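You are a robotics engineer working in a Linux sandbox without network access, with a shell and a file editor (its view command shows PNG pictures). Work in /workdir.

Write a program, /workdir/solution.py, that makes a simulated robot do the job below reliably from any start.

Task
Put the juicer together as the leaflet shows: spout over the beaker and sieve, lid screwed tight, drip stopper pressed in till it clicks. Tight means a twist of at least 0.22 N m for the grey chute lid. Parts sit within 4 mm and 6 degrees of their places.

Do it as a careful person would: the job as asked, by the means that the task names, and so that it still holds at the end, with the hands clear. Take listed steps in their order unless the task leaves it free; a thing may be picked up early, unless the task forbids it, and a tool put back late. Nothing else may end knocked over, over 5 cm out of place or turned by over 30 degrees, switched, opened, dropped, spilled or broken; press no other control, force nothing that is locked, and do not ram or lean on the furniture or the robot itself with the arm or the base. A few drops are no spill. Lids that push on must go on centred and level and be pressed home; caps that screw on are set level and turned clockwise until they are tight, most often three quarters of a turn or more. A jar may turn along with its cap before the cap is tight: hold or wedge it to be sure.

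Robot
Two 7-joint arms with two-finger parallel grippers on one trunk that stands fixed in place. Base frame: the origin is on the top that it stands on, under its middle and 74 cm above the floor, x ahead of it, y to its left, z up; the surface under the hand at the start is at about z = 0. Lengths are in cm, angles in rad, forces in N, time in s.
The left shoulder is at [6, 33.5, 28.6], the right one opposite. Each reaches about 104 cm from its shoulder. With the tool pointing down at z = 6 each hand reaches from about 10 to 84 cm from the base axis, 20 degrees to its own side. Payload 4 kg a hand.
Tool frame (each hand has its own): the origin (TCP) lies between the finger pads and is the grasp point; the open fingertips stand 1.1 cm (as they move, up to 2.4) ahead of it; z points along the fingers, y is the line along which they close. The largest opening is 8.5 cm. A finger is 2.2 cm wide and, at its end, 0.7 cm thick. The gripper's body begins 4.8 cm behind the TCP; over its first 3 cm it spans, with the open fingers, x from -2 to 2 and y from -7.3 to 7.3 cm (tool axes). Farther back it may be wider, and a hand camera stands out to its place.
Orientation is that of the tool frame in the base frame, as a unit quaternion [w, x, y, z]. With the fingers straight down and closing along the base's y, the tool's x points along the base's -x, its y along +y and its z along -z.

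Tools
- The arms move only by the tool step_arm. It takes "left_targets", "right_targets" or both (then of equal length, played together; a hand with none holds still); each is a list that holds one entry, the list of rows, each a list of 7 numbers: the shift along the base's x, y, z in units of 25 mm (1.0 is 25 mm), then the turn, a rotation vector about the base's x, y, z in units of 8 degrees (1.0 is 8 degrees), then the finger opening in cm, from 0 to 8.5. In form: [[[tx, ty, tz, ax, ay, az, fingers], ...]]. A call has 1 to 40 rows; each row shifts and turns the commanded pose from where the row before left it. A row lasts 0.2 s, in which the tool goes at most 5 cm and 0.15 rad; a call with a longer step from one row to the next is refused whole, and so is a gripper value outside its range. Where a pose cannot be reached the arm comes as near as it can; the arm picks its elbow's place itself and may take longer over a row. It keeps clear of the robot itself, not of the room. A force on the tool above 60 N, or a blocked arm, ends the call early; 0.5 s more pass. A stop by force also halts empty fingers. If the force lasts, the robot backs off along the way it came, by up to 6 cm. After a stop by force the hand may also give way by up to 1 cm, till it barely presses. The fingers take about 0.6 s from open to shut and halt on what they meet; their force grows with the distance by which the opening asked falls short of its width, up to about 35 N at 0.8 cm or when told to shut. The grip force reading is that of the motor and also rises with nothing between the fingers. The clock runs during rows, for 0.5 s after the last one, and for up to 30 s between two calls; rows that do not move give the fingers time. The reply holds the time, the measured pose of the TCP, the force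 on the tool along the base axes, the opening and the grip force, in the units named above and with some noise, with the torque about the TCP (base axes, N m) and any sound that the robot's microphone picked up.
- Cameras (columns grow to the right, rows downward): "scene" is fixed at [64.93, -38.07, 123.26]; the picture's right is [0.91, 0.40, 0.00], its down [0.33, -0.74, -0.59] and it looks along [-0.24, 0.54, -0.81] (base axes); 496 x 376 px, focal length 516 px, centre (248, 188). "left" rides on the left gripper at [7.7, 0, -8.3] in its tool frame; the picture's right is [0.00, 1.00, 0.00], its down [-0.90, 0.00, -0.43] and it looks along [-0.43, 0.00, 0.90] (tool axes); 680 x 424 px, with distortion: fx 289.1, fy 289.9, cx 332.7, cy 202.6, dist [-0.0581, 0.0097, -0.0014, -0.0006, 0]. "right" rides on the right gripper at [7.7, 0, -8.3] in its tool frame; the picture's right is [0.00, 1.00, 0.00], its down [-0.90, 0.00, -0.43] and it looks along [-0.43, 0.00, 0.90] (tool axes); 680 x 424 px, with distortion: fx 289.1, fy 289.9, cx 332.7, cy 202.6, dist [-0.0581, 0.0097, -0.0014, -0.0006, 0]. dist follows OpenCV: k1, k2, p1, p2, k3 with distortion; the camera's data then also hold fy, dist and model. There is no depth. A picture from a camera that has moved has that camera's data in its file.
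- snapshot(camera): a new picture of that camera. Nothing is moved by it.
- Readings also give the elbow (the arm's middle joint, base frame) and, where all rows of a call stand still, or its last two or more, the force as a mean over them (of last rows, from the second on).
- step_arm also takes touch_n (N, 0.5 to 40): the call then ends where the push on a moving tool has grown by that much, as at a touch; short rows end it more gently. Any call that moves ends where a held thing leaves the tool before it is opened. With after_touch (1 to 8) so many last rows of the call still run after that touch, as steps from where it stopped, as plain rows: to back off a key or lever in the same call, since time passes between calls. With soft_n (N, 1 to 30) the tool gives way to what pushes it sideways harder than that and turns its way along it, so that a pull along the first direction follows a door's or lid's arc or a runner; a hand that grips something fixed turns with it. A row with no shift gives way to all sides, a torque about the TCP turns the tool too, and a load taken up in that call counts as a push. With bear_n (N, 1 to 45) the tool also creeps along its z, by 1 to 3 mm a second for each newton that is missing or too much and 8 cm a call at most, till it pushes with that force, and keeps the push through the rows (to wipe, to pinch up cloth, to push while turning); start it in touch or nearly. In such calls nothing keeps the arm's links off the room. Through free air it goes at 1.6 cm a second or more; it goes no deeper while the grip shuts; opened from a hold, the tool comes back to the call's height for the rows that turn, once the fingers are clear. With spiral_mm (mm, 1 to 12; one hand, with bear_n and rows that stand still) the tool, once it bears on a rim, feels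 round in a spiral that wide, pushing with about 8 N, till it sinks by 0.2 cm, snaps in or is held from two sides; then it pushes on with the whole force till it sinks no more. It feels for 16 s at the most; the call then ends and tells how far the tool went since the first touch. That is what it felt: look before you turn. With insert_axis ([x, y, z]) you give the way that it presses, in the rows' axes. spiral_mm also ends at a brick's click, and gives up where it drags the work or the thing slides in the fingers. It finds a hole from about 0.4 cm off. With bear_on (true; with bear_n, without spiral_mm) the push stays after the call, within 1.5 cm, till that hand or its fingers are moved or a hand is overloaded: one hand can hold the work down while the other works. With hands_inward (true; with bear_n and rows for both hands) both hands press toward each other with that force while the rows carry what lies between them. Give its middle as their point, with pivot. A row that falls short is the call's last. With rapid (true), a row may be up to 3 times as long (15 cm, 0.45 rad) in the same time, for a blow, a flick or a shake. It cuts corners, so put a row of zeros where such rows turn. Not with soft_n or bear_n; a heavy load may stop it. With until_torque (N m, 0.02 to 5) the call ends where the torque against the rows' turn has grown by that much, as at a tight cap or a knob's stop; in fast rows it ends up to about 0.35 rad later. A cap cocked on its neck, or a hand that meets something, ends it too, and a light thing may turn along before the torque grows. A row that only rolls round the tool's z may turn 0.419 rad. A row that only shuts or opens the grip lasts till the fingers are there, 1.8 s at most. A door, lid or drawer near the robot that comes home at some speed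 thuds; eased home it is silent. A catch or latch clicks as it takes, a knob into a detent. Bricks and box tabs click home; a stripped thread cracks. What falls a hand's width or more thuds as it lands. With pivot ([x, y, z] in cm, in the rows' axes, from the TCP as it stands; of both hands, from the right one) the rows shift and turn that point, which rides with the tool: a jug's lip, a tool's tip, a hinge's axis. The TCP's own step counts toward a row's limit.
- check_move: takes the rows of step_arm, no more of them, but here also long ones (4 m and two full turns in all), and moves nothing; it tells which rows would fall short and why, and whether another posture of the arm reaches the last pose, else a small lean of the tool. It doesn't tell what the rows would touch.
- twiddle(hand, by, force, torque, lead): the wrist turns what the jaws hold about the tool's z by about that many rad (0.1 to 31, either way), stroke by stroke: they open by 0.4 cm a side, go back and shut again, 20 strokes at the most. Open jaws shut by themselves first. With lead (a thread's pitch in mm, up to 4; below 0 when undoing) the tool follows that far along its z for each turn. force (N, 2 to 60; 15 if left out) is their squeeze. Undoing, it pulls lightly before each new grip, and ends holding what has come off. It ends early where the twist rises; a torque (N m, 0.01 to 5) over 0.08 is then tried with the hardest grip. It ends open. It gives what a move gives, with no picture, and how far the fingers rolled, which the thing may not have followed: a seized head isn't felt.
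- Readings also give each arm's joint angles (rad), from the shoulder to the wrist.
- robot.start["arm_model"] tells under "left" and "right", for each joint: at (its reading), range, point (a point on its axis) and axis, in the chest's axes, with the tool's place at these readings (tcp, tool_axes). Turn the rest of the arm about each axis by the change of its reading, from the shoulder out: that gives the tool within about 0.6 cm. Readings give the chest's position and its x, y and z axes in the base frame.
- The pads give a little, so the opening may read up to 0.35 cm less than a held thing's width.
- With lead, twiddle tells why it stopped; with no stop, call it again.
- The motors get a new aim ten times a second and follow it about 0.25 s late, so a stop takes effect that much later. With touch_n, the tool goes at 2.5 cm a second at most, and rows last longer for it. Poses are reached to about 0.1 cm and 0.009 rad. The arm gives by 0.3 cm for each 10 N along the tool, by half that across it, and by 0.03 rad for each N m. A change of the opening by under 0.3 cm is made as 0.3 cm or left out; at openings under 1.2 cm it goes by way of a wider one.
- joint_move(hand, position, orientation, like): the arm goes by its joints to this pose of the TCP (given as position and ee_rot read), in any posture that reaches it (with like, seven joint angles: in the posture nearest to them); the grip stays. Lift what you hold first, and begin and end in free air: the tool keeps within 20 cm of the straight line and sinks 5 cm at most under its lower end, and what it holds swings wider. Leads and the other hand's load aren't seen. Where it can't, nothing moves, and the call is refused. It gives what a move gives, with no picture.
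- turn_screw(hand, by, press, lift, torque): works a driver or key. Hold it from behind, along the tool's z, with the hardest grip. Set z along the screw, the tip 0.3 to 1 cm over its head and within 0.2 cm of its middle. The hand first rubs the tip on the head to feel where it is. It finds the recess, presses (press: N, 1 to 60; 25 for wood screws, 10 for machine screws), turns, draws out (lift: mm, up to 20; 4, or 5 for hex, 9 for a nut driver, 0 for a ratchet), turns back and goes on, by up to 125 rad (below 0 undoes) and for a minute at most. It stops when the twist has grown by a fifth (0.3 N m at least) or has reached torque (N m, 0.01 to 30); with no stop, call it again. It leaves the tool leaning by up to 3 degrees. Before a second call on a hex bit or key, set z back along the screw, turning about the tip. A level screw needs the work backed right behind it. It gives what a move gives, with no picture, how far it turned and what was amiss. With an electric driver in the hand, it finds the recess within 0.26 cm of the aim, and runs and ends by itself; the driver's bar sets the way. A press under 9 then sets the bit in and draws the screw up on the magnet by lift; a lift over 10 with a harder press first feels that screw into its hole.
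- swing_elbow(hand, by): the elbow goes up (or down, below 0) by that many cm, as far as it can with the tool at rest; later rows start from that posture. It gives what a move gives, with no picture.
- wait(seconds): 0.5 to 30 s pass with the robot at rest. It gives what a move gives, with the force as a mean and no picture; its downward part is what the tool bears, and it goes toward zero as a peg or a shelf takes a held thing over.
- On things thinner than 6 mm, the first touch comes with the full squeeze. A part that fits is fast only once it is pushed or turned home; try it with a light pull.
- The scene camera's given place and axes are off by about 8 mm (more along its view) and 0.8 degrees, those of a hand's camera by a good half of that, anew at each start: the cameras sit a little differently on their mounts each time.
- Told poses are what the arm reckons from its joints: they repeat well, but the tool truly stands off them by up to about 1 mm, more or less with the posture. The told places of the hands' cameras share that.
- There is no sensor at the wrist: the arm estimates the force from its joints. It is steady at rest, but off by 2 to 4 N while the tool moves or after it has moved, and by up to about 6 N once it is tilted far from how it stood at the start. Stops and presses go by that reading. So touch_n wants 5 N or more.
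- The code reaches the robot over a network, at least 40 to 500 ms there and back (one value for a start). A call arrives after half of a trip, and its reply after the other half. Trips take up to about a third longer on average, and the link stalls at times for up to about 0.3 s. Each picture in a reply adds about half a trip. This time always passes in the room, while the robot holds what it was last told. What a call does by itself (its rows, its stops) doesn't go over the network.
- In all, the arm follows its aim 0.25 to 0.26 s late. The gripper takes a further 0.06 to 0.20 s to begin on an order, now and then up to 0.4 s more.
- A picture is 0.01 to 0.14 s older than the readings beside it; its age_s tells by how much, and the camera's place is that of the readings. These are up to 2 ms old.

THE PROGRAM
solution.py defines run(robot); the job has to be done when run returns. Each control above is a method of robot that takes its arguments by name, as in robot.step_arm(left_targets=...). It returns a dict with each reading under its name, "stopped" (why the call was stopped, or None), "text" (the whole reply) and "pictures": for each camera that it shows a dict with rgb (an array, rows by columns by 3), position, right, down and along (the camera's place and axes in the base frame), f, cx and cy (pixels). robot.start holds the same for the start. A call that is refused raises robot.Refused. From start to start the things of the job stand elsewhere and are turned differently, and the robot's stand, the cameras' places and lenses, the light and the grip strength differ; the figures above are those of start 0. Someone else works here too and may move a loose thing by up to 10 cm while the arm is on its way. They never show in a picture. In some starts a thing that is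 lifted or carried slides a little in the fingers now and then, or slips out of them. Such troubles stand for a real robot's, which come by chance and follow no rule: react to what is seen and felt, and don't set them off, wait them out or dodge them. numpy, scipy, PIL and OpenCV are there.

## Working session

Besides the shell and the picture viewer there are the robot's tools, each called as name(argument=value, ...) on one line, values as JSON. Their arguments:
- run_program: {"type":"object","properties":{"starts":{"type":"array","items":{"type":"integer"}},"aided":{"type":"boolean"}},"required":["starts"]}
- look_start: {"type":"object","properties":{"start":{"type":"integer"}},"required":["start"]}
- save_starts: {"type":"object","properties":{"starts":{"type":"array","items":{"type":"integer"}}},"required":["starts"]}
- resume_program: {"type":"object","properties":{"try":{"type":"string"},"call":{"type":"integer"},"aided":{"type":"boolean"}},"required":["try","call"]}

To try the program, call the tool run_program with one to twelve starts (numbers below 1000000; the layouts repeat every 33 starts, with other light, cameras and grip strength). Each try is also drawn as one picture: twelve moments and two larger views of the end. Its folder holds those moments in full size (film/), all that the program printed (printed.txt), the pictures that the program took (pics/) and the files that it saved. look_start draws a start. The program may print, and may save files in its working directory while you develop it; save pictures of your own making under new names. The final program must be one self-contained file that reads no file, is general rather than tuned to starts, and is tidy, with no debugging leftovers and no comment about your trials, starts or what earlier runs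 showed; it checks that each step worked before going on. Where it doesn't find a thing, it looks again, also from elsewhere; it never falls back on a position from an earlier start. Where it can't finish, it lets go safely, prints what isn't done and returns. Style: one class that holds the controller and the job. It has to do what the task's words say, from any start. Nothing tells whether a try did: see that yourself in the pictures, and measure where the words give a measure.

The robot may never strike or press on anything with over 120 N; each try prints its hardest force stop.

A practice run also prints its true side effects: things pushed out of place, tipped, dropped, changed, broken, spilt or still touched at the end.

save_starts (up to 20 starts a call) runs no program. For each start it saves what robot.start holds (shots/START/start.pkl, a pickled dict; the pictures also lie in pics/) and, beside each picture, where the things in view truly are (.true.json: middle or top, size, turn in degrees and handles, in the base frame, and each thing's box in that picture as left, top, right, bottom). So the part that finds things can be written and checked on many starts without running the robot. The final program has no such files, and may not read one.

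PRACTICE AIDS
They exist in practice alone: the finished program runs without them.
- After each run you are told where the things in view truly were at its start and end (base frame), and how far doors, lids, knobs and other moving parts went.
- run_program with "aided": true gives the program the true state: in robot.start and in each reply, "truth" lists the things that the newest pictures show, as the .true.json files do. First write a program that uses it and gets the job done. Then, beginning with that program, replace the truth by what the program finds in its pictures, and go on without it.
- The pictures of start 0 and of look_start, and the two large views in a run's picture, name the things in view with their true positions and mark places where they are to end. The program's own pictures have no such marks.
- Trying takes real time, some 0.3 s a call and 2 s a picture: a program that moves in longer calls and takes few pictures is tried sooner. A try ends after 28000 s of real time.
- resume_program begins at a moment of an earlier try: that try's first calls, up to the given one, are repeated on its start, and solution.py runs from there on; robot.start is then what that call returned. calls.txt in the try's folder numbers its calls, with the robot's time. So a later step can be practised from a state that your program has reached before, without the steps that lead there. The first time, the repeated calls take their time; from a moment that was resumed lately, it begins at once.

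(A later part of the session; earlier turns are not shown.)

```bash
cd /workdir; wc -l dev/*.py solution.py; cat dev/geom.py dev/vis.py
```

```text
   33 dev/dbg.py
   14 dev/e1.py
   25 dev/e2.py
   31 dev/e3.py
   30 dev/e4.py
   12 dev/e5.py
  147 dev/geom.py
  231 dev/job0.py
   45 dev/lib.py
   25 dev/m1.py
   31 dev/m2.py
   16 dev/m3.py
   14 dev/m4.py
   25 dev/m5.py
   26 dev/m6.py
   34 dev/meas.py
   14 dev/mont.py
   76 dev/parts.py
   20 dev/shapes0.py
   25 dev/tools.py
  120 dev/vis.py
  619 solution.py
 1613 total
import math
from types import SimpleNamespace as Record

import cv2
import numpy as np
from scipy.spatial.transform import Rotation

UP = np.array([0.0, 0.0, 1.0])


# ---------------------------------------------------------------- poses

def turn(vector):
    return Rotation.from_rotvec(vector).as_matrix()


def rotvec(matrix):
    return Rotation.from_matrix(matrix[:3, :3]).as_rotvec()


def pose(position, rotation=None):
    out = np.eye(4)
    out[:3, 3] = position
    if rotation is not None:
        out[:3, :3] = rotation
    return out


def upright(position, yaw=0.0):
    return pose(position, turn(UP * math.radians(yaw)))


def inverse(frame):
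    return pose(-frame[:3, 3] @ frame[:3, :3], frame[:3, :3].T)


def apply(frame, points):
    return np.asarray(points, float) @ frame[:3, :3].T + frame[:3, 3]


def nudged(frame, step):
    """The frame shifted by step[:3] and turned by step[3:], both in its own axes."""
    return frame @ pose(step[:3], turn(step[3:6]))


def shifted(frame, shift):
    return pose(frame[:3, 3] + shift, frame[:3, :3])


def unit(vectors):
    return vectors / (np.linalg.norm(vectors, axis=-1, keepdims=True) + 1e-12)


def yaw_of(frame):
    return math.degrees(math.atan2(frame[1, 0] - frame[0, 1], frame[0, 0] + frame[1, 1]))


def tilt_of(frame):
    return math.degrees(math.acos(min(1.0, max(-1.0, frame[2, 2]))))


def wrapped(angle):
    return (angle + 180.0) % 360.0 - 180.0


# ---------------------------------------------------------------- shapes

def make_shape(lathes=(), boxes=(), step=0.3):
    """A solid of turned profiles (x, y, closed loop of (r, z)) and boxes, with its edges sampled."""
    cones, edges = [], []
    for x, y, loop in lathes:
        loop = np.array(loop, float)
        sides = unit(np.roll(loop, -1, 0) - loop)
        for i, (r, z) in enumerate(loop):
            r1, z1 = loop[(i + 1) % len(loop)]
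            if max(r, r1) > 0:
                cones.append((x, y, r, z, r1, z1 + 1e-3 * (z1 == z)))
            if r > 0:
                count = max(20, int(2 * math.pi * r / step))
                angle = np.arange(count) * 2 * math.pi / count
                out = np.stack([np.cos(angle), np.sin(angle), 0 * angle], 1)
                normals = [dz * out - dr * UP for dr, dz in (sides[i - 1], sides[i])]
                edges.append(np.stack([out * r + (x, y, z), np.cross(UP, out), *normals], 1))
    axes = np.eye(3)
    for box in np.reshape(boxes, (-1, 3, 2)):
        for a, b, c in ((0, 1, 2), (1, 2, 0), (2, 0, 1)):
            count = max(2, int((box[a, 1] - box[a, 0]) / step * 1.5))
            run = np.linspace(*box[a], count + 2)[1:-1, None] * axes[a]
            for i, j in ((0, 0), (0, 1), (1, 0), (1, 1)):
                points = run + box[b, i] * axes[b] + box[c, j] * axes[c]
                edges.append(np.stack(np.broadcast_arrays(
                    points, axes[a], axes[b] * (2 * i - 1), axes[c] * (2 * j - 1)), 1))
    edges = np.concatenate(edges)
    low, high = edges[:, 0].min(0), edges[:, 0].max(0)
    return Record(cones=np.reshape(cones, (-1, 6)), boxes=np.reshape(boxes, (-1, 3, 2)), edges=edges,
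                  middle=(low + high) / 2, reach=np.linalg.norm(high - low) / 2, step=step)


def first_hit(shape, origins, rays):
    """How far along each ray the shape is met (inf where it is missed), in the shape's frame."""
    best = np.full(len(rays), np.inf)
    origins = np.broadcast_to(origins, rays.shape)
    near = np.linalg.norm(np.cross(shape.middle - origins, rays), axis=1) < shape.reach
    o, d = origins[near, None], rays[near, None]
    found = np.full(len(o), np.inf)
    with np.errstate(divide="ignore", invalid="ignore"):
        if len(shape.cones):
            x, y, r0, z0, r1, z1 = shape.cones.T
            slope = (r1 - r0) / (z1 - z0)
            ox, oy, radius, grow = o[..., 0] - x, o[..., 1] - y, r0 + slope * (o[..., 2] - z0), slope * d[..., 2]
            a = d[..., 0] ** 2 + d[..., 1] ** 2 - grow ** 2
            b = ox * d[..., 0] + oy * d[..., 1] - radius * grow
            root = np.sqrt(b * b - a * (ox * ox + oy * oy - radius * radius))
            for t in ((-b - root) / a, (-b + root) / a):
                along = (o[..., 2] + t * d[..., 2] - z0) / (z1 - z0)
                found = np.minimum(found, np.where((t > 0) & (along >= 0) & (along <= 1), t, np.inf).min(1))
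        if len(shape.boxes):
            t = (shape.boxes - o[..., None]) / d[..., None]
            enter, leave = t.min(3).max(2), t.max(3).min(2)
            found = np.minimum(found, np.where((enter < leave) & (leave > 0), np.maximum(enter, 0), np.inf).min(1))
    best[near] = found
    return best


def outline(shape, eye):
    """Points and tangents of the edges that an eye sees, and which of them are contours."""
    points, tangents, first, second = shape.edges.transpose(1, 0, 2)
    sees_first, sees_second = ((eye - points) * first).sum(1) > 0, ((eye - points) * second).sum(1) > 0
    contour = sees_first != sees_second
    keep = contour | (sees_first & ((first * second).sum(1) < 0.6))
    points, tangents, contour = [points[keep]], [tangents[keep]], [contour[keep]]
    for x, y, r0, z0, r1, z1 in shape.cones:
        count = int(math.hypot(r1 - r0, z1 - z0) / shape.step * 1.5)
        cosine = (r0 - (r1 - r0) / (z1 - z0) * (z0 - eye[2])) / (math.hypot(eye[0] - x, eye[1] - y) + 1e-9)
        if count and abs(cosine) < 0.95:
            for side in (-1, 1):
                angle = math.atan2(eye[1] - y, eye[0] - x) + side * math.acos(cosine)
                out = np.array([math.cos(angle), math.sin(angle), 0.0])
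                start, run = out * r0 + (x, y, z0), out * (r1 - r0) + UP * (z1 - z0)
                points.append(start + np.linspace(0, 1, count + 2)[1:-1, None] * run)
                tangents.append(np.tile(unit(run), (count, 1)))
                contour.append(np.ones(count, bool))
    points, tangents, contour = map(np.concatenate, (points, tangents, contour))
    rays = unit(eye - points)
    lifted = points + 0.06 * rays
    free = np.isinf(first_hit(shape, lifted, rays))
    return points[free], tangents[free], contour[free]


# ---------------------------------------------------------------- pictures

def fingertip(opening):
    """How far the fingertips stand ahead of the TCP."""
    return 5.715 * math.sqrt(1 - (opening / 11.43 - 0.085) ** 2) - 3.25


def gripper_boxes(opening):
    """Fingers, links, body and camera as boxes in the tool frame."""
    inner, tip = opening / 2, fingertip(opening)
    finger = [(1.1, inner, inner + 0.75, tip - 0.7, tip),
              (1.1, inner, inner + 1.45, tip - 4.2, tip - 0.7),
              (1.9, inner, inner + 3.1, tip - 5.8, tip - 4.2),
              (1.9, 0.5, 5.0 + inner / 2, -7.0, tip - 5.8),
              (1.9, 0.5, 7.3, -10.0, -7.0)]
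    boxes = [(-x, x, *sorted((side * y0, side * y1)), z0, z1) for x, y0, y1, z0, z1 in finger for side in (-1, 1)]
    return boxes + [(-2.0, 2.0, -4.0, 4.0, -8.0, -4.8), (-6.0, 4.5, -4.5, 4.5, -26.0, -8.0)]


def make_view(picture, tool, opening):
    rgb = picture["rgb"].astype(np.float32)
    axes = Rotation.from_matrix(np.array([picture[k] for k in ("right", "down", "along")]).T).as_matrix()
    return Record(rgb=rgb, smooth=cv2.GaussianBlur(rgb, (0, 0), 0.7), told=pose(picture["position"], axes),
                  focal=np.array([picture["f"], picture.get("fy", picture["f"])]),
                  centre=np.array([picture["cx"], picture["cy"]]), dist=picture.get("dist", np.zeros(5)),
                  tool=tool, hand=make_shape(boxes=gripper_boxes(opening), step=9.0))


def project(view, points):
    """Pixels of points given in the camera's frame."""
    depth = np.maximum(points[..., 2], 0.5)
    x, y = points[..., 0] / depth, points[..., 1] / depth
    k1, k2, p1, p2, k3 = view.dist
    r2 = np.minimum(x * x + y * y, 4.0)
    radial = 1 + r2 * (k1 + r2 * (k2 + r2 * k3))
    return np.stack([x * radial + 2 * p1 * x * y + p2 * (r2 + 2 * x * x),
                     y * radial + p1 * (r2 + 2 * y * y) + 2 * p2 * x * y], -1) * view.focal + view.centre


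def within(view, pixels, margin=5):
    return ((pixels > margin) & (pixels < np.array(view.rgb.shape[1::-1]) - margin)).all(-1)


def sample(image, pixels, mode=cv2.INTER_LINEAR):
    pixels = pixels.astype(np.float32)
    return cv2.remap(image, pixels[..., 0], pixels[..., 1], mode, borderMode=cv2.BORDER_REPLICATE)


def unhidden(points, eye, blockers):
    """Which points an eye sees past the blockers, each a (shape, frame)."""
    free = np.ones(len(points), bool)
    for shape, frame in blockers:
        back = inverse(frame)
        origin = apply(back, eye)
        rays = apply(back, points) - origin
        length = np.linalg.norm(rays, axis=1)
        free &= first_hit(shape, origin, rays / length[:, None]) > length - 0.15
    return free


def seen_outline(view, camera, shape, frame, blockers):
    """The shape's visible edge points (own frame), their pixels and their normals in the picture."""
    points, tangents, contour = outline(shape, apply(inverse(frame), camera[:3, 3]))
    local = inverse(camera) @ frame
    pixels = project(view, apply(local, points))
    keep = within(view, pixels) & unhidden(apply(frame, points), camera[:3, 3], [(view.hand, view.tool)] + blockers)
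    along = unit(project(view, apply(local, points + 0.01 * tangents)) - pixels)
    return points[keep], pixels[keep], along[keep, ::-1] * (1, -1), contour[keep]


def edge_offsets(view, pixels, normals, width, count=5):
    """The strongest edges along each normal: their offsets in pixels and strengths from 0 to 1."""
    steps = np.arange(-width - 1.5, width + 1.6, 0.5)
    line = pixels[:, None] + steps[:, None] * normals[:, None]
    along = normals[:, None, ::-1] * (1, -1)
    colour = sum(sample(view.smooth, line + k * along, cv2.INTER_CUBIC) for k in (-1.3, 0, 1.3)) / 3
    colour = np.sqrt(np.maximum(colour, 0) + 12) * 22
    slope = np.linalg.norm(colour[:, 2:] - colour[:, :-2], axis=2)
    before, here, after = slope[:, :-2], slope[:, 1:-1], slope[:, 2:]
    strength = np.where((here > before) & (here >= after), here ** 2 / (here ** 2 + 36), 0)
    offset = steps[2:-2] + 0.25 * np.clip((before - after) / (before - 2 * here + after - 1e-6), -1, 1)
    order = np.argsort(-strength, 1)[:, :count]
    return np.take_along_axis(offset, order, 1), np.take_along_axis(strength, order, 1)


def fit(scene, sigma, spreads=(4, 2.5, 1.5, 1.0, 0.7), start=None):
    """Fits unknowns with the given prior spread so that modelled edges lie on pictured ones.

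    scene(x) lists (view, camera, shape, frame, blockers). Returns x and each entry's share of matched contour.
    """
    sigma = np.asarray(sigma, float)
    x = np.zeros(len(sigma)) if start is None else np.array(start, float)
    shares = np.zeros(len(scene(x)))
    for spread in spreads:
        trials = [scene(x + 1e-4 * step) for step in np.eye(len(x))]
        rows = []
        for i, (view, camera, shape, frame, blockers) in enumerate(scene(x)):
            points, pixels, normals, contour = seen_outline(view, camera, shape, frame, blockers)
            if len(points) < 12:
                continue
            moved = [project(view, apply(inverse(t[i][1]) @ t[i][3], points)) for t in trials]
            slopes = ((np.array(moved) - pixels) * normals).sum(2).T / 1e-4
            weights = np.where(contour, 1.0, 0.6) * min(1.0, 60 / len(points))
            rows.append((slopes, *edge_offsets(view, pixels, normals, 2 + 2.5 * spread), weights,
                         np.full(len(points), i), contour))
        if not rows:
            break
        slopes, offsets, strengths, weights, owner, contour = map(np.concatenate, zip(*rows))
        step = np.zeros(len(x))
        for _ in range(8):
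            votes = strengths * np.exp(-0.5 * ((offsets - (slopes @ step)[:, None]) / spread) ** 2)
            votes *= (weights / (votes.sum(1) + 0.3) / max(spread, 0.7) ** 2)[:, None]
            normal = slopes.T @ (slopes * votes.sum(1)[:, None]) + np.diag(sigma ** -2)
            step = np.linalg.solve(normal, slopes.T @ (votes * offsets).sum(1) - x / sigma ** 2)
        x += step
        matched = (strengths * np.exp(-0.5 * ((offsets - (slopes @ step)[:, None]) / 0.9) ** 2)).max(1)
        shares = np.bincount(owner, matched * contour, len(shares)) / (np.bincount(owner, contour, len(shares)) + 1e-9)
    return x, shares
```

```bash
cd /workdir; cat dev/parts.py dev/job0.py dev/dbg.py dev/e5.py
```

```text
# ---------------------------------------------------------------- the juicer

def ring(inner, outer, low, high):
    return [(inner, low), (outer, low), (outer, high), (inner, high)]


def turned(*loops, step=0.3):
    return make_shape([(0, 0, loop) for loop in loops], step=step)


TUMBLER = turned([(0, 0), (2.58, 0), (2.9, 8.4), (2.69, 8.4), (2.42, 0.4), (0, 0.4)])

# Each shape has its origin in the middle of its foot; the spout and the beaker's ring lie toward -y.
SHAPES = {
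    "base": make_shape(
        [(0, 0, [(0, 0), (6, 0), (6, 1.5), (5.65, 9.4), (5.5, 9.8), (5.1, 10), (0.5, 10), (0.5, 14.47),
                 (0.38, 14.6), (0, 14.6)]),
         (0, -10, ring(2.74, 3.14, 0.5, 1.02)), (0, 10, ring(2.74, 3.14, 0.5, 1.02))],
        [(-3.6, 3.6, 3.12, 3.6, 10, 10.62), (-3.6, 3.6, -3.6, -3.12, 10, 10.62),
         (3.12, 3.6, -3.6, 3.6, 10, 10.62), (-3.6, -3.12, -3.6, 3.6, 10, 10.62)]),
    "beaker": TUMBLER,
    "cup": TUMBLER,
    "sieve": turned([(0, 0), (2.05, 0), (2.35, 1.75), (2.95, 1.75), (2.95, 2.9), (2.65, 2.9), (2.65, 2.08),
                     (2.12, 2.08), (1.85, 0.1), (0, 0.1)]),
    "bowl": make_shape(
        [(0, 0, [(0.555, 0.8), (5.4, 0.8), (5.4, 6), (5.13, 6), (4.99, 5.84), (5, 1.17), (1.1, 1.17), (1.1, 2.2),
                 (0.555, 2.2)]),
         (0, -8.6, ring(0.42, 0.845, 2.4, 3.34))],
        [(-0.97, 0.97, -9.65, -5.2, 1.3, 2.36), (-1.68, 1.68, 5.1, 8.0, 1.3, 3.33),
         (-1.68, 1.68, 8.6, 9.05, 1.3, 3.33), (1.22, 1.68, 8.0, 8.6, 1.3, 3.33), (-1.68, -1.22, 8.0, 8.6, 1.3, 3.33),
         (1.4, 1.68, 9.05, 10, 1.3, 2.9), (-1.68, -1.4, 9.05, 10, 1.3, 2.9)]),
    "gate": make_shape(boxes=[(-1.285, 1.285, -0.57, 0.57, 2.05, 3.55), (-1.13, 1.13, -0.21, 0.21, 0, 2.05)],
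                       step=0.2),
    "stopper": turned([(0, 0), (0.38, 0), (0.38, 0.9), (0.85, 0.9), (0.85, 2.15), (0.78, 2.33), (0.6, 2.4), (0, 2.4)],
                      step=0.15),
    "seal": turned([(1.17, 0), (1.8, 0), (1.8, 1.28), (1.26, 1.28), (1.15, 1.15)], step=0.2),
    "wiper": turned(ring(4.42, 4.88, 4.8, 6), ring(4.42, 4.88, 0, 0.5)),
    "basket": turned([(1.9, 0), (3.25, 0), (4.05, 5), (4.23, 5), (4.24, 7), (3.82, 7), (3.82, 5), (3.03, 0.4),
                      (1.9, 0.3)]),
    "auger": turned([(0, 0), (2, 0), (2.2, 1.2), (2.1, 2.6), (1.2, 3.78), (0.8, 3.78), (0.8, 5.62), (0.76, 5.75),
                     (0.65, 5.8), (0, 5.8)], step=0.2),
    "lid": turned([(5.55, 0), (5.85, 0), (5.85, 3.6), (2.3, 3.6), (2.3, 8), (1.88, 8), (1.88, 3.3), (5.55, 3.3)]),
    "hopper": turned([(2.45, 0), (2.7, 0), (2.7, 1.5), (4.3, 3.1), (4.3, 4.2), (4.05, 4.2), (4.05, 3.3), (2.42, 1.52),
                      (1.87, 1.5), (1.87, 1.25), (2.45, 1.25)]),
    "pusher": turned([(0, 0), (1.72, 0), (1.72, 4.6), (2.25, 4.6), (2.25, 5), (1.4, 5), (1.4, 8.45), (1.3, 8.7),
                      (1.05, 8.8), (0, 8.8)], step=0.25),
}


def part(host, seat, entry, width, tip, wall=0.0, spins=24, leans=(0, 10, -10, 20, -20)):
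    """A step of the leaflet.

    host, seat: what the part goes on and where; entry: how far above the seat it first meets the host;
    width, tip: the gripped width and the fingertips' height on the part; wall: the radius of a pinched wall;
    spins: in how many turns about its axis it is the same; leans: the tool's allowed leans in degrees.
    """
    return Record(host=host, seat=seat, entry=entry, width=width, tip=tip, wall=wall, spins=spins, leans=leans)


LEAFLET = {
    "cup": part("base", (0, 10, 0.5), 0.55, 5.8, 6.9),
    "beaker": part("base", (0, -10, 0.5), 0.55, 5.8, 6.9),
    "sieve": part("beaker", (0, 0, 6.65), 1.75, 5.9, 1.6),
    "bowl": part("base", (0, 0, 10), 4.6, 0.52, 3.9, wall=5.14, spins=1, leans=(0,)),
    "gate": part("bowl", (0, 8.3, 1.5), 1.85, 1.2, 2.2, spins=2, leans=(0, 10, -10)),
    "stopper": part("bowl", (0, -8.6, 2.45), 0.9, 1.7, 1.1, leans=(0,)),
    "seal": part("bowl", (0, 0, 1.17), 3.45, 3.6, 0.45, leans=(0,)),
    "wiper": part("bowl", (0, 0, 1.17), 4.85, 0.6, 5.0, wall=4.58, leans=(0,)),
    "basket": part("bowl", (0, 0, 1.17), 6.0, 0.59, 6.1, wall=3.955, leans=(0,)),
    "auger": part("bowl", (0, 0, 2.45), 2.2, 1.6, 4.1, leans=(0,)),
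    "lid": part("bowl", (0, 0, 4.9), 3.3, 4.6, 5.9, leans=(0,)),
    "hopper": part("lid", (0, 0, 6.75), 1.25, 0.4, 3.3, wall=4.1, leans=(0,)),
    "pusher": part("hopper", (0, 0, -3.1), 4.6, 2.8, 6.9, leans=(0,)),
}


DOWN = np.diag([-1.0, 1.0, -1.0])
SHOULDER = np.array([6.0, 33.5, 28.6])
WRIST = 31.0


def tool_axes(yaw, lean=0.0):
    return turn(UP * math.radians(yaw)) @ turn([0, math.radians(lean), 0]) @ DOWN


def heading(tool):
    """The wrist's roll in degrees, counted from the end of its range."""
    out = apply(tool, (0, 0, -WRIST)) - SHOULDER
    return (math.degrees(math.atan2(out[1], out[0])) - yaw_of(tool[:3, :3] @ DOWN) + 25) % 360 - 25


def box_gaps(points, boxes):
    """Each point's distance from the nearest box, below 0 inside."""
    beyond = np.maximum(boxes[..., 0] - points[:, None], points[:, None] - boxes[..., 1])
    return (np.linalg.norm(np.maximum(beyond, 0), axis=2) + np.minimum(beyond.max(2), 0)).min(1)


class Job:
    def __init__(self, robot):
        self.robot = robot
        self.reading = robot.start
        self.jaws = {"left": 8.5, "right": 8.5}
        self.mount = np.zeros(6)
        self.where = {}
        self.held = None
        self.grip = None

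    def tool(self, hand="left"):
        w, x, y, z = self.reading[hand + "_ee_rot"]
        return pose(self.reading[hand + "_position"], Rotation.from_quat([x, y, z, w]).as_matrix())

    def follow(self, path, hand="left", speed=4.0, jaws=None, rest=0, **options):
        if jaws is not None:
            self.jaws[hand] = jaws
        rows, last = [], self.tool(hand)
        for frame in path:
            shift, spin = frame[:3, 3] - last[:3, 3], rotvec(frame[:3, :3] @ last[:3, :3].T)
            count = max(1, math.ceil(np.linalg.norm(shift) / speed), math.ceil(np.linalg.norm(spin) / 0.145))
            rows += [np.r_[shift / 2.5, np.degrees(spin) / 8] / count] * count
            last = frame
        rows = [[*map(float, row), float(self.jaws[hand])] for row in rows + [np.zeros(6)] * rest]
        for first in range(0, len(rows), 40):
            self.reading = self.robot.step_arm(**{hand + "_targets": [rows[first:first + 40]]}, **options)
            if self.reading["stopped"]:
                return False
        return True

    def shift(self, by, hand="left", **options):
        return self.follow([shifted(self.tool(hand), by)], hand, **options)

    def set_jaws(self, opening, hand="left"):
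        self.follow([], hand, jaws=opening, rest=1)

    def points(self, name):
        return apply(self.where[name], SHAPES[name].edges[::2, 0])

    def travel(self, goal, jaws=None):
        start = self.tool()
        ends = np.array([start[:3, 3], goal[:3, 3]]) - SHOULDER
        radius, bearing = np.hypot(ends[:, 0], ends[:, 1]), np.arctan2(ends[:, 1], ends[:, 0])
        yaws = [yaw_of(frame[:3, :3] @ DOWN) for frame in (start, goal)]
        rough = math.degrees(bearing[1] - bearing[0]) - heading(goal) + heading(start)
        swing = rough + wrapped(yaws[1] - yaws[0] - rough)
        leans = [rotvec(tool_axes(yaw).T @ frame[:3, :3]) for yaw, frame in zip(yaws, (start, goal))]
        count = max(1, math.ceil(np.linalg.norm(ends[1] - ends[0]) / 6), math.ceil(abs(swing) / 16))
        hand = make_shape(boxes=gripper_boxes(self.jaws["left"]), step=3.0).edges[:, 0]
        if self.held:
            hand = np.vstack([hand, apply(self.grip, SHAPES[self.held].edges[::8, 0])])
        others = np.vstack([self.points(n)[::3] for n in self.where if n != self.held] + [np.zeros((1, 3))])
        path, floors = [], []
        for s in np.linspace(0, 1, count + 1):
            r, b = np.interp(s, (0, 1), radius), np.interp(s, (0, 1), bearing)
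            frame = pose(SHOULDER + (r * math.cos(b), r * math.sin(b), np.interp(s, (0, 1), ends[:, 2])),
                         tool_axes(yaws[0] + s * swing) @ turn(leans[0] + s * (leans[1] - leans[0])))
            body = apply(frame, hand)
            near = np.linalg.norm(body[:, None, :2] - others[None, :, :2], axis=2) < 4.5
            lack = np.where(near, others[None, :, 2] + 2.0 - body[:, None, 2], -np.inf).max()
            path.append(frame)
            floors.append(frame[2, 3] + max(0.0, lack))
        floors = np.array(floors)
        heights = np.minimum(np.maximum.accumulate(floors), np.maximum.accumulate(floors[::-1])[::-1])
        heights = np.maximum(heights, np.maximum(np.r_[heights[1:], 0], np.r_[0, heights[:-1]]))
        for frame, height in zip(path, heights):
            frame[2, 3] = height
        return self.follow(path + [goal], jaws=jaws)

    def look(self, hand="left"):
        return make_view(self.robot.snapshot(camera=hand)["pictures"][hand], self.tool(hand),
                         min(8.5, self.reading[hand + "_opening"]))

    def camera(self, view):
        return nudged(view.told, self.mount)

    def blockers(self, *but):
        return [(SHAPES[n], f) for n, f in self.where.items() if n not in but]

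    def viewpoint(self, target, distance, yaw, lean):
        axes = tool_axes(yaw, lean)
        return pose(np.asarray(target) - axes @ (np.array([7.64, 0, -8.3]) + distance * np.array([-0.43, 0, 0.903])), axes)

    def calibrate(self):
        base, views = self.where["base"], []
        middle = apply(base, (0, 0, 10))
        for distance, yaw, lean in ((24, -40, 18), (24, -110, -5), (22, -180, -22), (32, -180, -5), (25, -260, -5)):
            self.travel(self.viewpoint(middle, distance, yaw, lean))
            views.append(self.look())
        others = self.blockers("base")
        x, shares = fit(lambda x: [(v, nudged(v.told, x[:6]), SHAPES["base"], nudged(base, np.r_[x[6:9], 0, 0, x[9]]), others)
                                   for v in views], [0.4] * 3 + [0.01] * 3 + [1, 1, 1, 0.05], (8, 6, 4, 2.5, 1.5, 1, 0.7, 0.7))
        self.mount, self.where["base"] = x[:6], nudged(base, np.r_[x[6:9], 0, 0, x[9]])
        print("mount", x[:6].round(4), "base", self.where["base"][:3, 3].round(3), yaw_of(self.where["base"]), shares.round(2))

    def refine(self, views, name, sigma, spreads=(4, 2.5, 1.5, 1.0, 0.7)):
        frame, others, middle = self.where[name], self.blockers(name), pose(SHAPES[name].middle * UP)
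        place = lambda x: nudged(frame @ middle, x) @ inverse(middle)
        x, shares = fit(lambda x: [(v, self.camera(v), SHAPES[name], place(x), others) for v in views], sigma, spreads)
        self.where[name] = place(x)
        print("   fit", name, x[:3].round(3), np.degrees(x[3:]).round(2), shares.round(2), "->", self.where[name][:3, 3].round(2))
        return shares.mean()

    def cost(self, tool, opening, others):
        out = apply(tool, (0, 0, -WRIST)) - SHOULDER
        reach = np.linalg.norm(out)
        total = ((heading(tool) - 160) / 110) ** 6 + ((heading(tool) - 170) / 150) ** 2
        total += math.exp(min(20, (25.8 - reach) * 2)) + math.exp(min(20, reach - 68))
        total += math.exp(min(20, 13 - np.linalg.norm((apply(tool, (8, 0, -9)) - SHOULDER)[:2])))
        boxes = np.reshape(gripper_boxes(opening) + [(4.5, 10.5, -2.5, 2.5, -12, -6)], (-1, 3, 2))
        boxes[:, 2, 0] = -40
        back = inverse(tool)
        for points in others:
            local = apply(back, points)
            local = local[(np.abs(local[:, :2]) < 13).all(1) & (local[:, 2] < 5)]
            if len(local):
                total += 10 * math.exp(-box_gaps(local, boxes).min() / 0.3)
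        return total

    def goal(self, name):
        step = LEAFLET[name]
        return self.where[step.host] @ pose(step.seat)

    def gap(self, name):
        return min(8.5, LEAFLET[name].width + 1.6)

    def grips(self, name):
        step = LEAFLET[name]
        for lean in step.leans:
            for side in (0, 180) if step.wall else (0,):
                for around in range(0, 360, 90) if step.spins == 1 else (0,):
                    pads = pose((0, step.wall, step.tip + 1.1), tool_axes(side, lean))
                    yield upright((0, 0, 0), around + 90 * (name == "gate")*0) @ pads @ pose((0, 0, 1.1 - fingertip(step.width))), lean

    def best_spin(self, name, frame, grip, opening, others):
        options = [frame @ upright((0, 0, 0), a) for a in np.arange(LEAFLET[name].spins) * 360 / LEAFLET[name].spins]
        costs = [self.cost(f @ grip, opening, others) for f in options]
        return min(costs), options[int(np.argmin(costs))]

    def plan(self, name):
        others = [self.points(n) for n in self.where if n != name]
        plans = []
        for grip, lean in self.grips(name):
            take, start = self.best_spin(name, self.where[name], grip, self.gap(name), others)
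            put, end = self.best_spin(name, self.goal(name), grip, LEAFLET[name].width + 0.8, others)
            plans.append((take + put + (lean / 20) ** 2 + lean / 100, start, end, grip, lean, take, put))
        cost, start, end, grip, lean, take, put = min(plans, key=lambda p: p[0])
        print(name, "plan", round(take, 2), round(put, 2), "lean", lean, "yaws", round(yaw_of((start @ grip)[:3, :3] @ DOWN)), round(yaw_of((end @ grip)[:3, :3] @ DOWN)))
        return start, inverse(self.goal(name)) @ end, grip

    def pick(self, name):
        step = LEAFLET[name]
        self.reseed(name)
        self.where[name], spin, grip = self.plan(name)
        self.travel(shifted(self.where[name] @ grip, UP * 11), jaws=self.gap(name))
        views = [self.look()]
        top = SHAPES[name].edges[:, 0, 2].max()
        self.follow([shifted(self.where[name] @ grip, UP * (top - step.tip + 1))], speed=2.5)
        views.append(self.look())
        if self.reseed(name):
            self.shift(UP * 10)
            return self.pick(name)
        self.refine(views, name, [1, 1, 0.2, 1e-4, 1e-4, 0.1 if step.spins < 3 else 1e-4])
        self.follow([self.where[name] @ grip], speed=0.5, touch_n=8)
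        self.set_jaws(0)
        self.refine([self.look()], name, [0.3, 0.3, 0.05, 0.01, 0.01, 0.05 if step.spins < 3 else 1e-4])
        self.held, self.grip = name, inverse(self.tool()) @ self.where[name]
        self.shift(UP * 3, speed=1)
        self.feel(name)
        return spin

    def feel(self, name):
        view = self.look()
        self.where[name] = self.tool() @ self.grip
        self.refine([view], name, [0.3, 0.3, 0.3, 0.05, 0.05, 0.05 if LEAFLET[name].spins < 3 else 1e-4])
        self.grip = inverse(self.tool()) @ self.where[name]
        return view

    def place(self, name, spin):
        step = LEAFLET[name]
        hover = lambda: shifted(self.goal(name) @ spin, UP * (step.entry + 0.5)) @ inverse(self.grip)
        self.travel(hover())
        for _ in range(4):
            view = self.feel(name)
            host = self.where[step.host]
            self.refine([view], step.host, [0.1, 0.1, 0.03, 0.001, 0.001, 0.01 if step.host == "bowl" else 0.001], (2.5, 1.5, 1, 0.7))
            error = hover() @ self.grip @ inverse(self.where[name])
            off = (hover() @ self.grip)[:3, 3] - self.where[name][:3, 3]
            print("   off", off.round(3), np.degrees(rotvec(error)).round(2))
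            target = hover()
            self.where[step.host] = host
            if np.linalg.norm(off[:2]) < 0.04 and np.linalg.norm(rotvec(error)[:2]) < 0.015:
                break
            self.follow([target], speed=0.5)
        self.shift(-UP * (step.entry + 0.9), speed=0.3, touch_n=7)
        short = (self.tool() @ self.grip)[2, 3] - self.goal(name)[2, 3]
        print("   short", round(short, 2))
        self.feel(name)
        self.finish(name, short)
        self.set_jaws(max(1.4, step.width + 0.7))
        self.held = None
        self.shift(UP * 7, speed=2)
        self.refine([self.look()], name, [0.3, 0.3, 0.3, 0.05, 0.05, 0.05 if LEAFLET[name].spins < 3 else 1e-4])
        error = inverse(self.goal(name)) @ self.where[name]
        print("   RESULT", name, error[:3, 3].round(2), round(tilt_of(error), 1), round(yaw_of(error), 1))

    def finish(self, name, short):
        pass


import pickle, time
np.set_printoptions(precision=3, suppress=True, linewidth=200)
TRUE = dict(beaker='orange beaker', cup='black pulp cup', sieve='white sieve', bowl='grey juicing bowl', seal='red seal', wiper='green wiper ring', basket='strainer basket', auger='brown auger', hopper='cream hopper', pusher='black pusher', gate='yellow pulp gate', lid='grey chute lid', stopper='orange drip stopper', base='juicer base')
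class Spy:
    def __init__(s, r): s.r = r; s.start = r.start; s.Refused = r.Refused; s.n = 0; s.last = r.start; s.job = None; s.truth = {t['name']: t for t in r.start.get('truth') or []}
    def __getattr__(s, k):
        def call(**kw):
            s.n += 1
            o = getattr(s.r, k)(**kw)
            for t in o.get('truth') or []: s.truth[t['name']] = t
            if k == 'snapshot':
                cam = kw['camera']; p = dict(o['pictures'][cam]); j = s.job
                if cam != 'scene':
                    p['tool'] = j.tool(cam); p['opening'] = min(8.5, s.last[cam + '_opening'])
                p['truth'] = o.get('truth'); p['camera'] = cam
                p['state'] = {a: b for a, b in vars(j).items() if a not in ('robot', 'reading', 'views', 'spy')}
                p['rgb'] = cv2.imencode('.png', p['rgb'])[1]
                pickle.dump(p, open('v%03d.pkl' % s.n, 'wb'))
                print('  [%d] snap %s' % (s.n, cam))
            elif 'time' in o:
                s.last = o; h = 'right' if 'right_targets' in kw or kw.get('hand') == 'right' else 'left'
                R = Rotation.from_quat(np.roll(o[h + '_ee_rot'], -1)).as_matrix() @ DOWN
                extra = [l for l in o['text'].split('\n') if not l.startswith(('time', 'left', 'right_', 'right joints', 'chest', 'stopped in'))]
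                print('  [%d] %.0fs %s%s %s' % (s.n, o['time'], h[0], '' if k == 'step_arm' else k, {a: b for a, b in kw.items() if 'targets' not in a and a != 'hand'} or ''), o[h + '_position'], 'yaw %.1f tilt %.1f' % (yaw_of(R), tilt_of(R)), 'F', o[h + '_ft_force'], 'Mz', o[h + '_moment'][2], 'g', o[h + '_opening'], o[h + '_finger_force'], 'j4 %.2f j7 %.2f' % (o[h + '_joint angles'][3], o[h + '_joint angles'][6]), (o['stopped'] or '')[:90], extra or '')
            else:
                print('  [%d] %s %s' % (s.n, k, o['text']))
            return o
        return call
def true_pose(t, n):
    F = upright((t['centre'][0], t['centre'][1], t['foot_top_z'][0]), t['yaw'] - 90)
    return F @ pose((0, -0.1, 0)) if n == 'bowl' else F
def run(robot):
    spy = Spy(robot); job = Job(spy); spy.job = job
    def reseed(n):
        F = true_pose(spy.truth[TRUE[n]], n); moved = n in job.where and np.linalg.norm(F[:3, 3] - job.where[n][:3, 3]) > 1
        if n not in job.where or moved: job.where[n] = F
        return moved
    job.reseed = reseed
    for n in SHAPES: reseed(n)
    job.follow([pose((35, -25, 35), DOWN)], 'right')
    job.calibrate()
    for n in list(LEAFLET)[:5]:
        job.place(n, job.pick(n))
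```

View /workdir/start0/pics/000_scene.png

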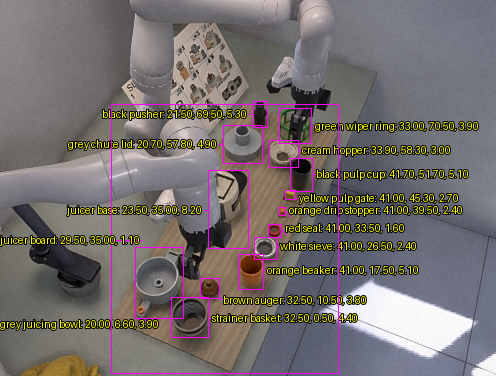

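run_program(starts=[21], aided=true)

```text
start 21: the program crashed; ended at 6 s after 3 calls; force stops 0; side effects: none; picture: runs/008_start21/film.png
truly, at the start (base frame, cm): orange beaker middle [41.0, 17.5, 5.1], turned 90.0 degrees; black pulp cup middle [41.7, 51.7, 5.1], turned 90.0 degrees; white sieve middle [41.0, 26.5, 2.4], turned 90.0 degrees; grey juicing bowl middle [20.0, 6.6, 3.9], turned 90.0 degrees; red seal middle [41.0, 33.5, 1.6], turned 90.0 degrees; green wiper ring middle [33.0, 70.5, 3.9], turned 90.0 degrees; strainer basket middle [32.5, 0.5, 4.4], turned 90.0 degrees; brown auger middle [32.5, 10.5, 3.8], turned 90.0 degrees; cream hopper middle [33.9, 58.3, 3.0], turned 90.0 degrees; black pusher middle [21.5, 69.5, 5.3], turned 90.0 degrees; yellow pulp gate middle [41.0, 45.3, 2.7], turned 90.0 degrees; grey chute lid middle [20.7, 57.8, 4.9], turned 90.0 degrees; orange drip stopper middle [41.0, 39.5, 2.4], turned 90.0 degrees; juicer base middle [23.5, 35.0, 8.2], turned 90.0 degrees; juicer board middle [29.5, 35.0, 1.1], turned 90.0 degrees; juicer leaflet middle [0.9, 64.2, 13.3], turned 89.0 degrees
truly, at the end (base frame, cm): orange beaker middle [41.0, 17.5, 5.1], turned 90.0 degrees; black pulp cup middle [41.7, 51.7, 5.1], turned 90.0 degrees; white sieve middle [41.0, 26.5, 2.4], turned 90.0 degrees; grey juicing bowl middle [20.0, 6.6, 3.9], turned 90.0 degrees; red seal middle [41.0, 33.5, 1.6], turned 90.0 degrees; green wiper ring middle [33.0, 70.5, 3.9], turned 90.0 degrees; strainer basket middle [32.5, 0.5, 4.4], turned 90.0 degrees; brown auger middle [32.5, 10.5, 3.8], turned 90.0 degrees; cream hopper middle [33.9, 58.3, 3.0], turned 90.0 degrees; black pusher middle [21.5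, 69.5, 5.3], turned 90.0 degrees; yellow pulp gate middle [41.0, 45.3, 2.7], turned 90.0 degrees; grey chute lid middle [20.7, 57.8, 4.9], turned 90.0 degrees; orange drip stopper middle [41.0, 39.5, 2.4], turned 90.0 degrees; juicer base middle [23.5, 35.0, 8.2], turned 90.0 degrees; juicer board middle [29.5, 35.0, 1.1], turned 90.0 degrees; juicer leaflet middle [0.9, 64.2, 13.3], turned 89.0 degrees
  [1] 3s r  [35.07, -24.95, 35.04] yaw -0.1 tilt 0.2 F [0.0, 0.5, 1.3] Mz -0.02 g 8.52 0.1 j4 1.75 j7 2.87  
  [2] 6s l  [24.7, 33.95, 24.45] yaw -40.1 tilt 18.2 F [-0.6, -1.3, -0.7] Mz -0.04 g 8.52 0.1 j4 2.13 j7 -2.69  
Traceback (most recent call last):
  File "solution.py", line 617, in run
    job.calibrate()
    ~~~~~~~~~~~~~^^
  File "solution.py", line 455, in calibrate
    views.append(self.look())
                 ~~~~~~~~~^^
  File "solution.py", line 437, in look
    return make_view(self.robot.snapshot(camera=hand)["pictures"][hand], self.tool(hand),
                     ~~~~~~~~~~~~~~~~~~~^^^^^^^^^^^^^
  File "solution.py", line 594, in call
    pickle.dump(p, open('v%03d.pkl' % s.n, 'wb'))
    ~~~~~~~~~~~^^^^^^^^^^^^^^^^^^^^^^^^^^^^^^^^^^
AttributeError: Can't get local object 'run.<locals>.reseed'
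```

```bash
cd /workdir; sed -i "s/('robot', 'reading', 'views', 'spy')/('robot', 'reading', 'views', 'spy', 'reseed')/" dev/dbg.py; cat dev/geom.py dev/vis.py dev/parts.py dev/job0.py dev/dbg.py dev/e5.py > solution.py; cat dev/tools.py
```

```text
import pickle, glob, sys
for f in ('geom','vis'): exec(open(f'/workdir/dev/{f}.py').read())
def qpose(p,q): return pose(p,Rotation.from_quat([q[1],q[2],q[3],q[0]]).as_matrix())
def loadv(f,h='left'):
    p=pickle.load(open(f,'rb')); v=make_view(p,qpose(p[h+'_position'],p[h+'_ee_rot']),p[h+'_opening']); v.name=f.split('/')[-1][:-4]; v.raw=p; return v
def tile(v,camera,items,size=480,blockers=[],label=''):
    U=[];C=[]
    for sh,F in items:
        P,uv,n,con=seen_outline(v,camera,sh,F,blockers); U.append(uv); C.append(con)
    uv=np.concatenate(U); con=np.concatenate(C)
    if len(uv)<3: return cv2.resize(np.uint8(v.rgb[:,:,::-1]),(size,size))
    m=(uv.min(0)+uv.max(0))/2; k=size/((uv.max(0)-uv.min(0)).max()*1.1+6)
    M=np.array([[k,0,size/2-k*m[0]],[0,k,size/2-k*m[1]]])
    im=cv2.warpAffine(np.uint8(v.rgb[:,:,::-1]),M,(size,size),flags=cv2.INTER_CUBIC)
    for q,cc in zip(uv@M[:,:2].T+M[:,2],con): cv2.circle(im,tuple(int(round(a*16)) for a in q),13,(255,0,255) if cc else (255,200,0),-1,cv2.LINE_AA,4)
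    cv2.putText(im,'%s %s %.1fpx/cm'%(getattr(v,'name',''),label,abs(k)*289/np.linalg.norm(camera[:3,3]-apply(items[0][1],items[0][0].middle))),(3,12),0,.45,(0,255,255)); return im
def sheet(t,cols,out='/workdir/pics/a.png'):
    t=list(t)
    while len(t)%cols: t.append(t[0]*0)
    cv2.imwrite(out,np.vstack([np.hstack(t[i:i+cols]) for i in range(0,len(t),cols)]))
np.set_printoptions(precision=3,suppress=True,linewidth=170)
a_=math.radians(25.5)
LENS=pose((7.644,-.061,-8.3),np.array([[0,1,0],[-math.cos(a_),0,-math.sin(a_)],[-math.sin(a_),0,math.cos(a_)]]).T)
def loadv(f,h='left',g=8.5):
    p=pickle.load(open(f,'rb')); v=make_view(p,None,p.get('opening',g)); v.tool=p['tool'] if 'tool' in p else v.told@inverse(LENS); v.name=f.split('/')[-1][:-4]; v.raw=p; return v
```

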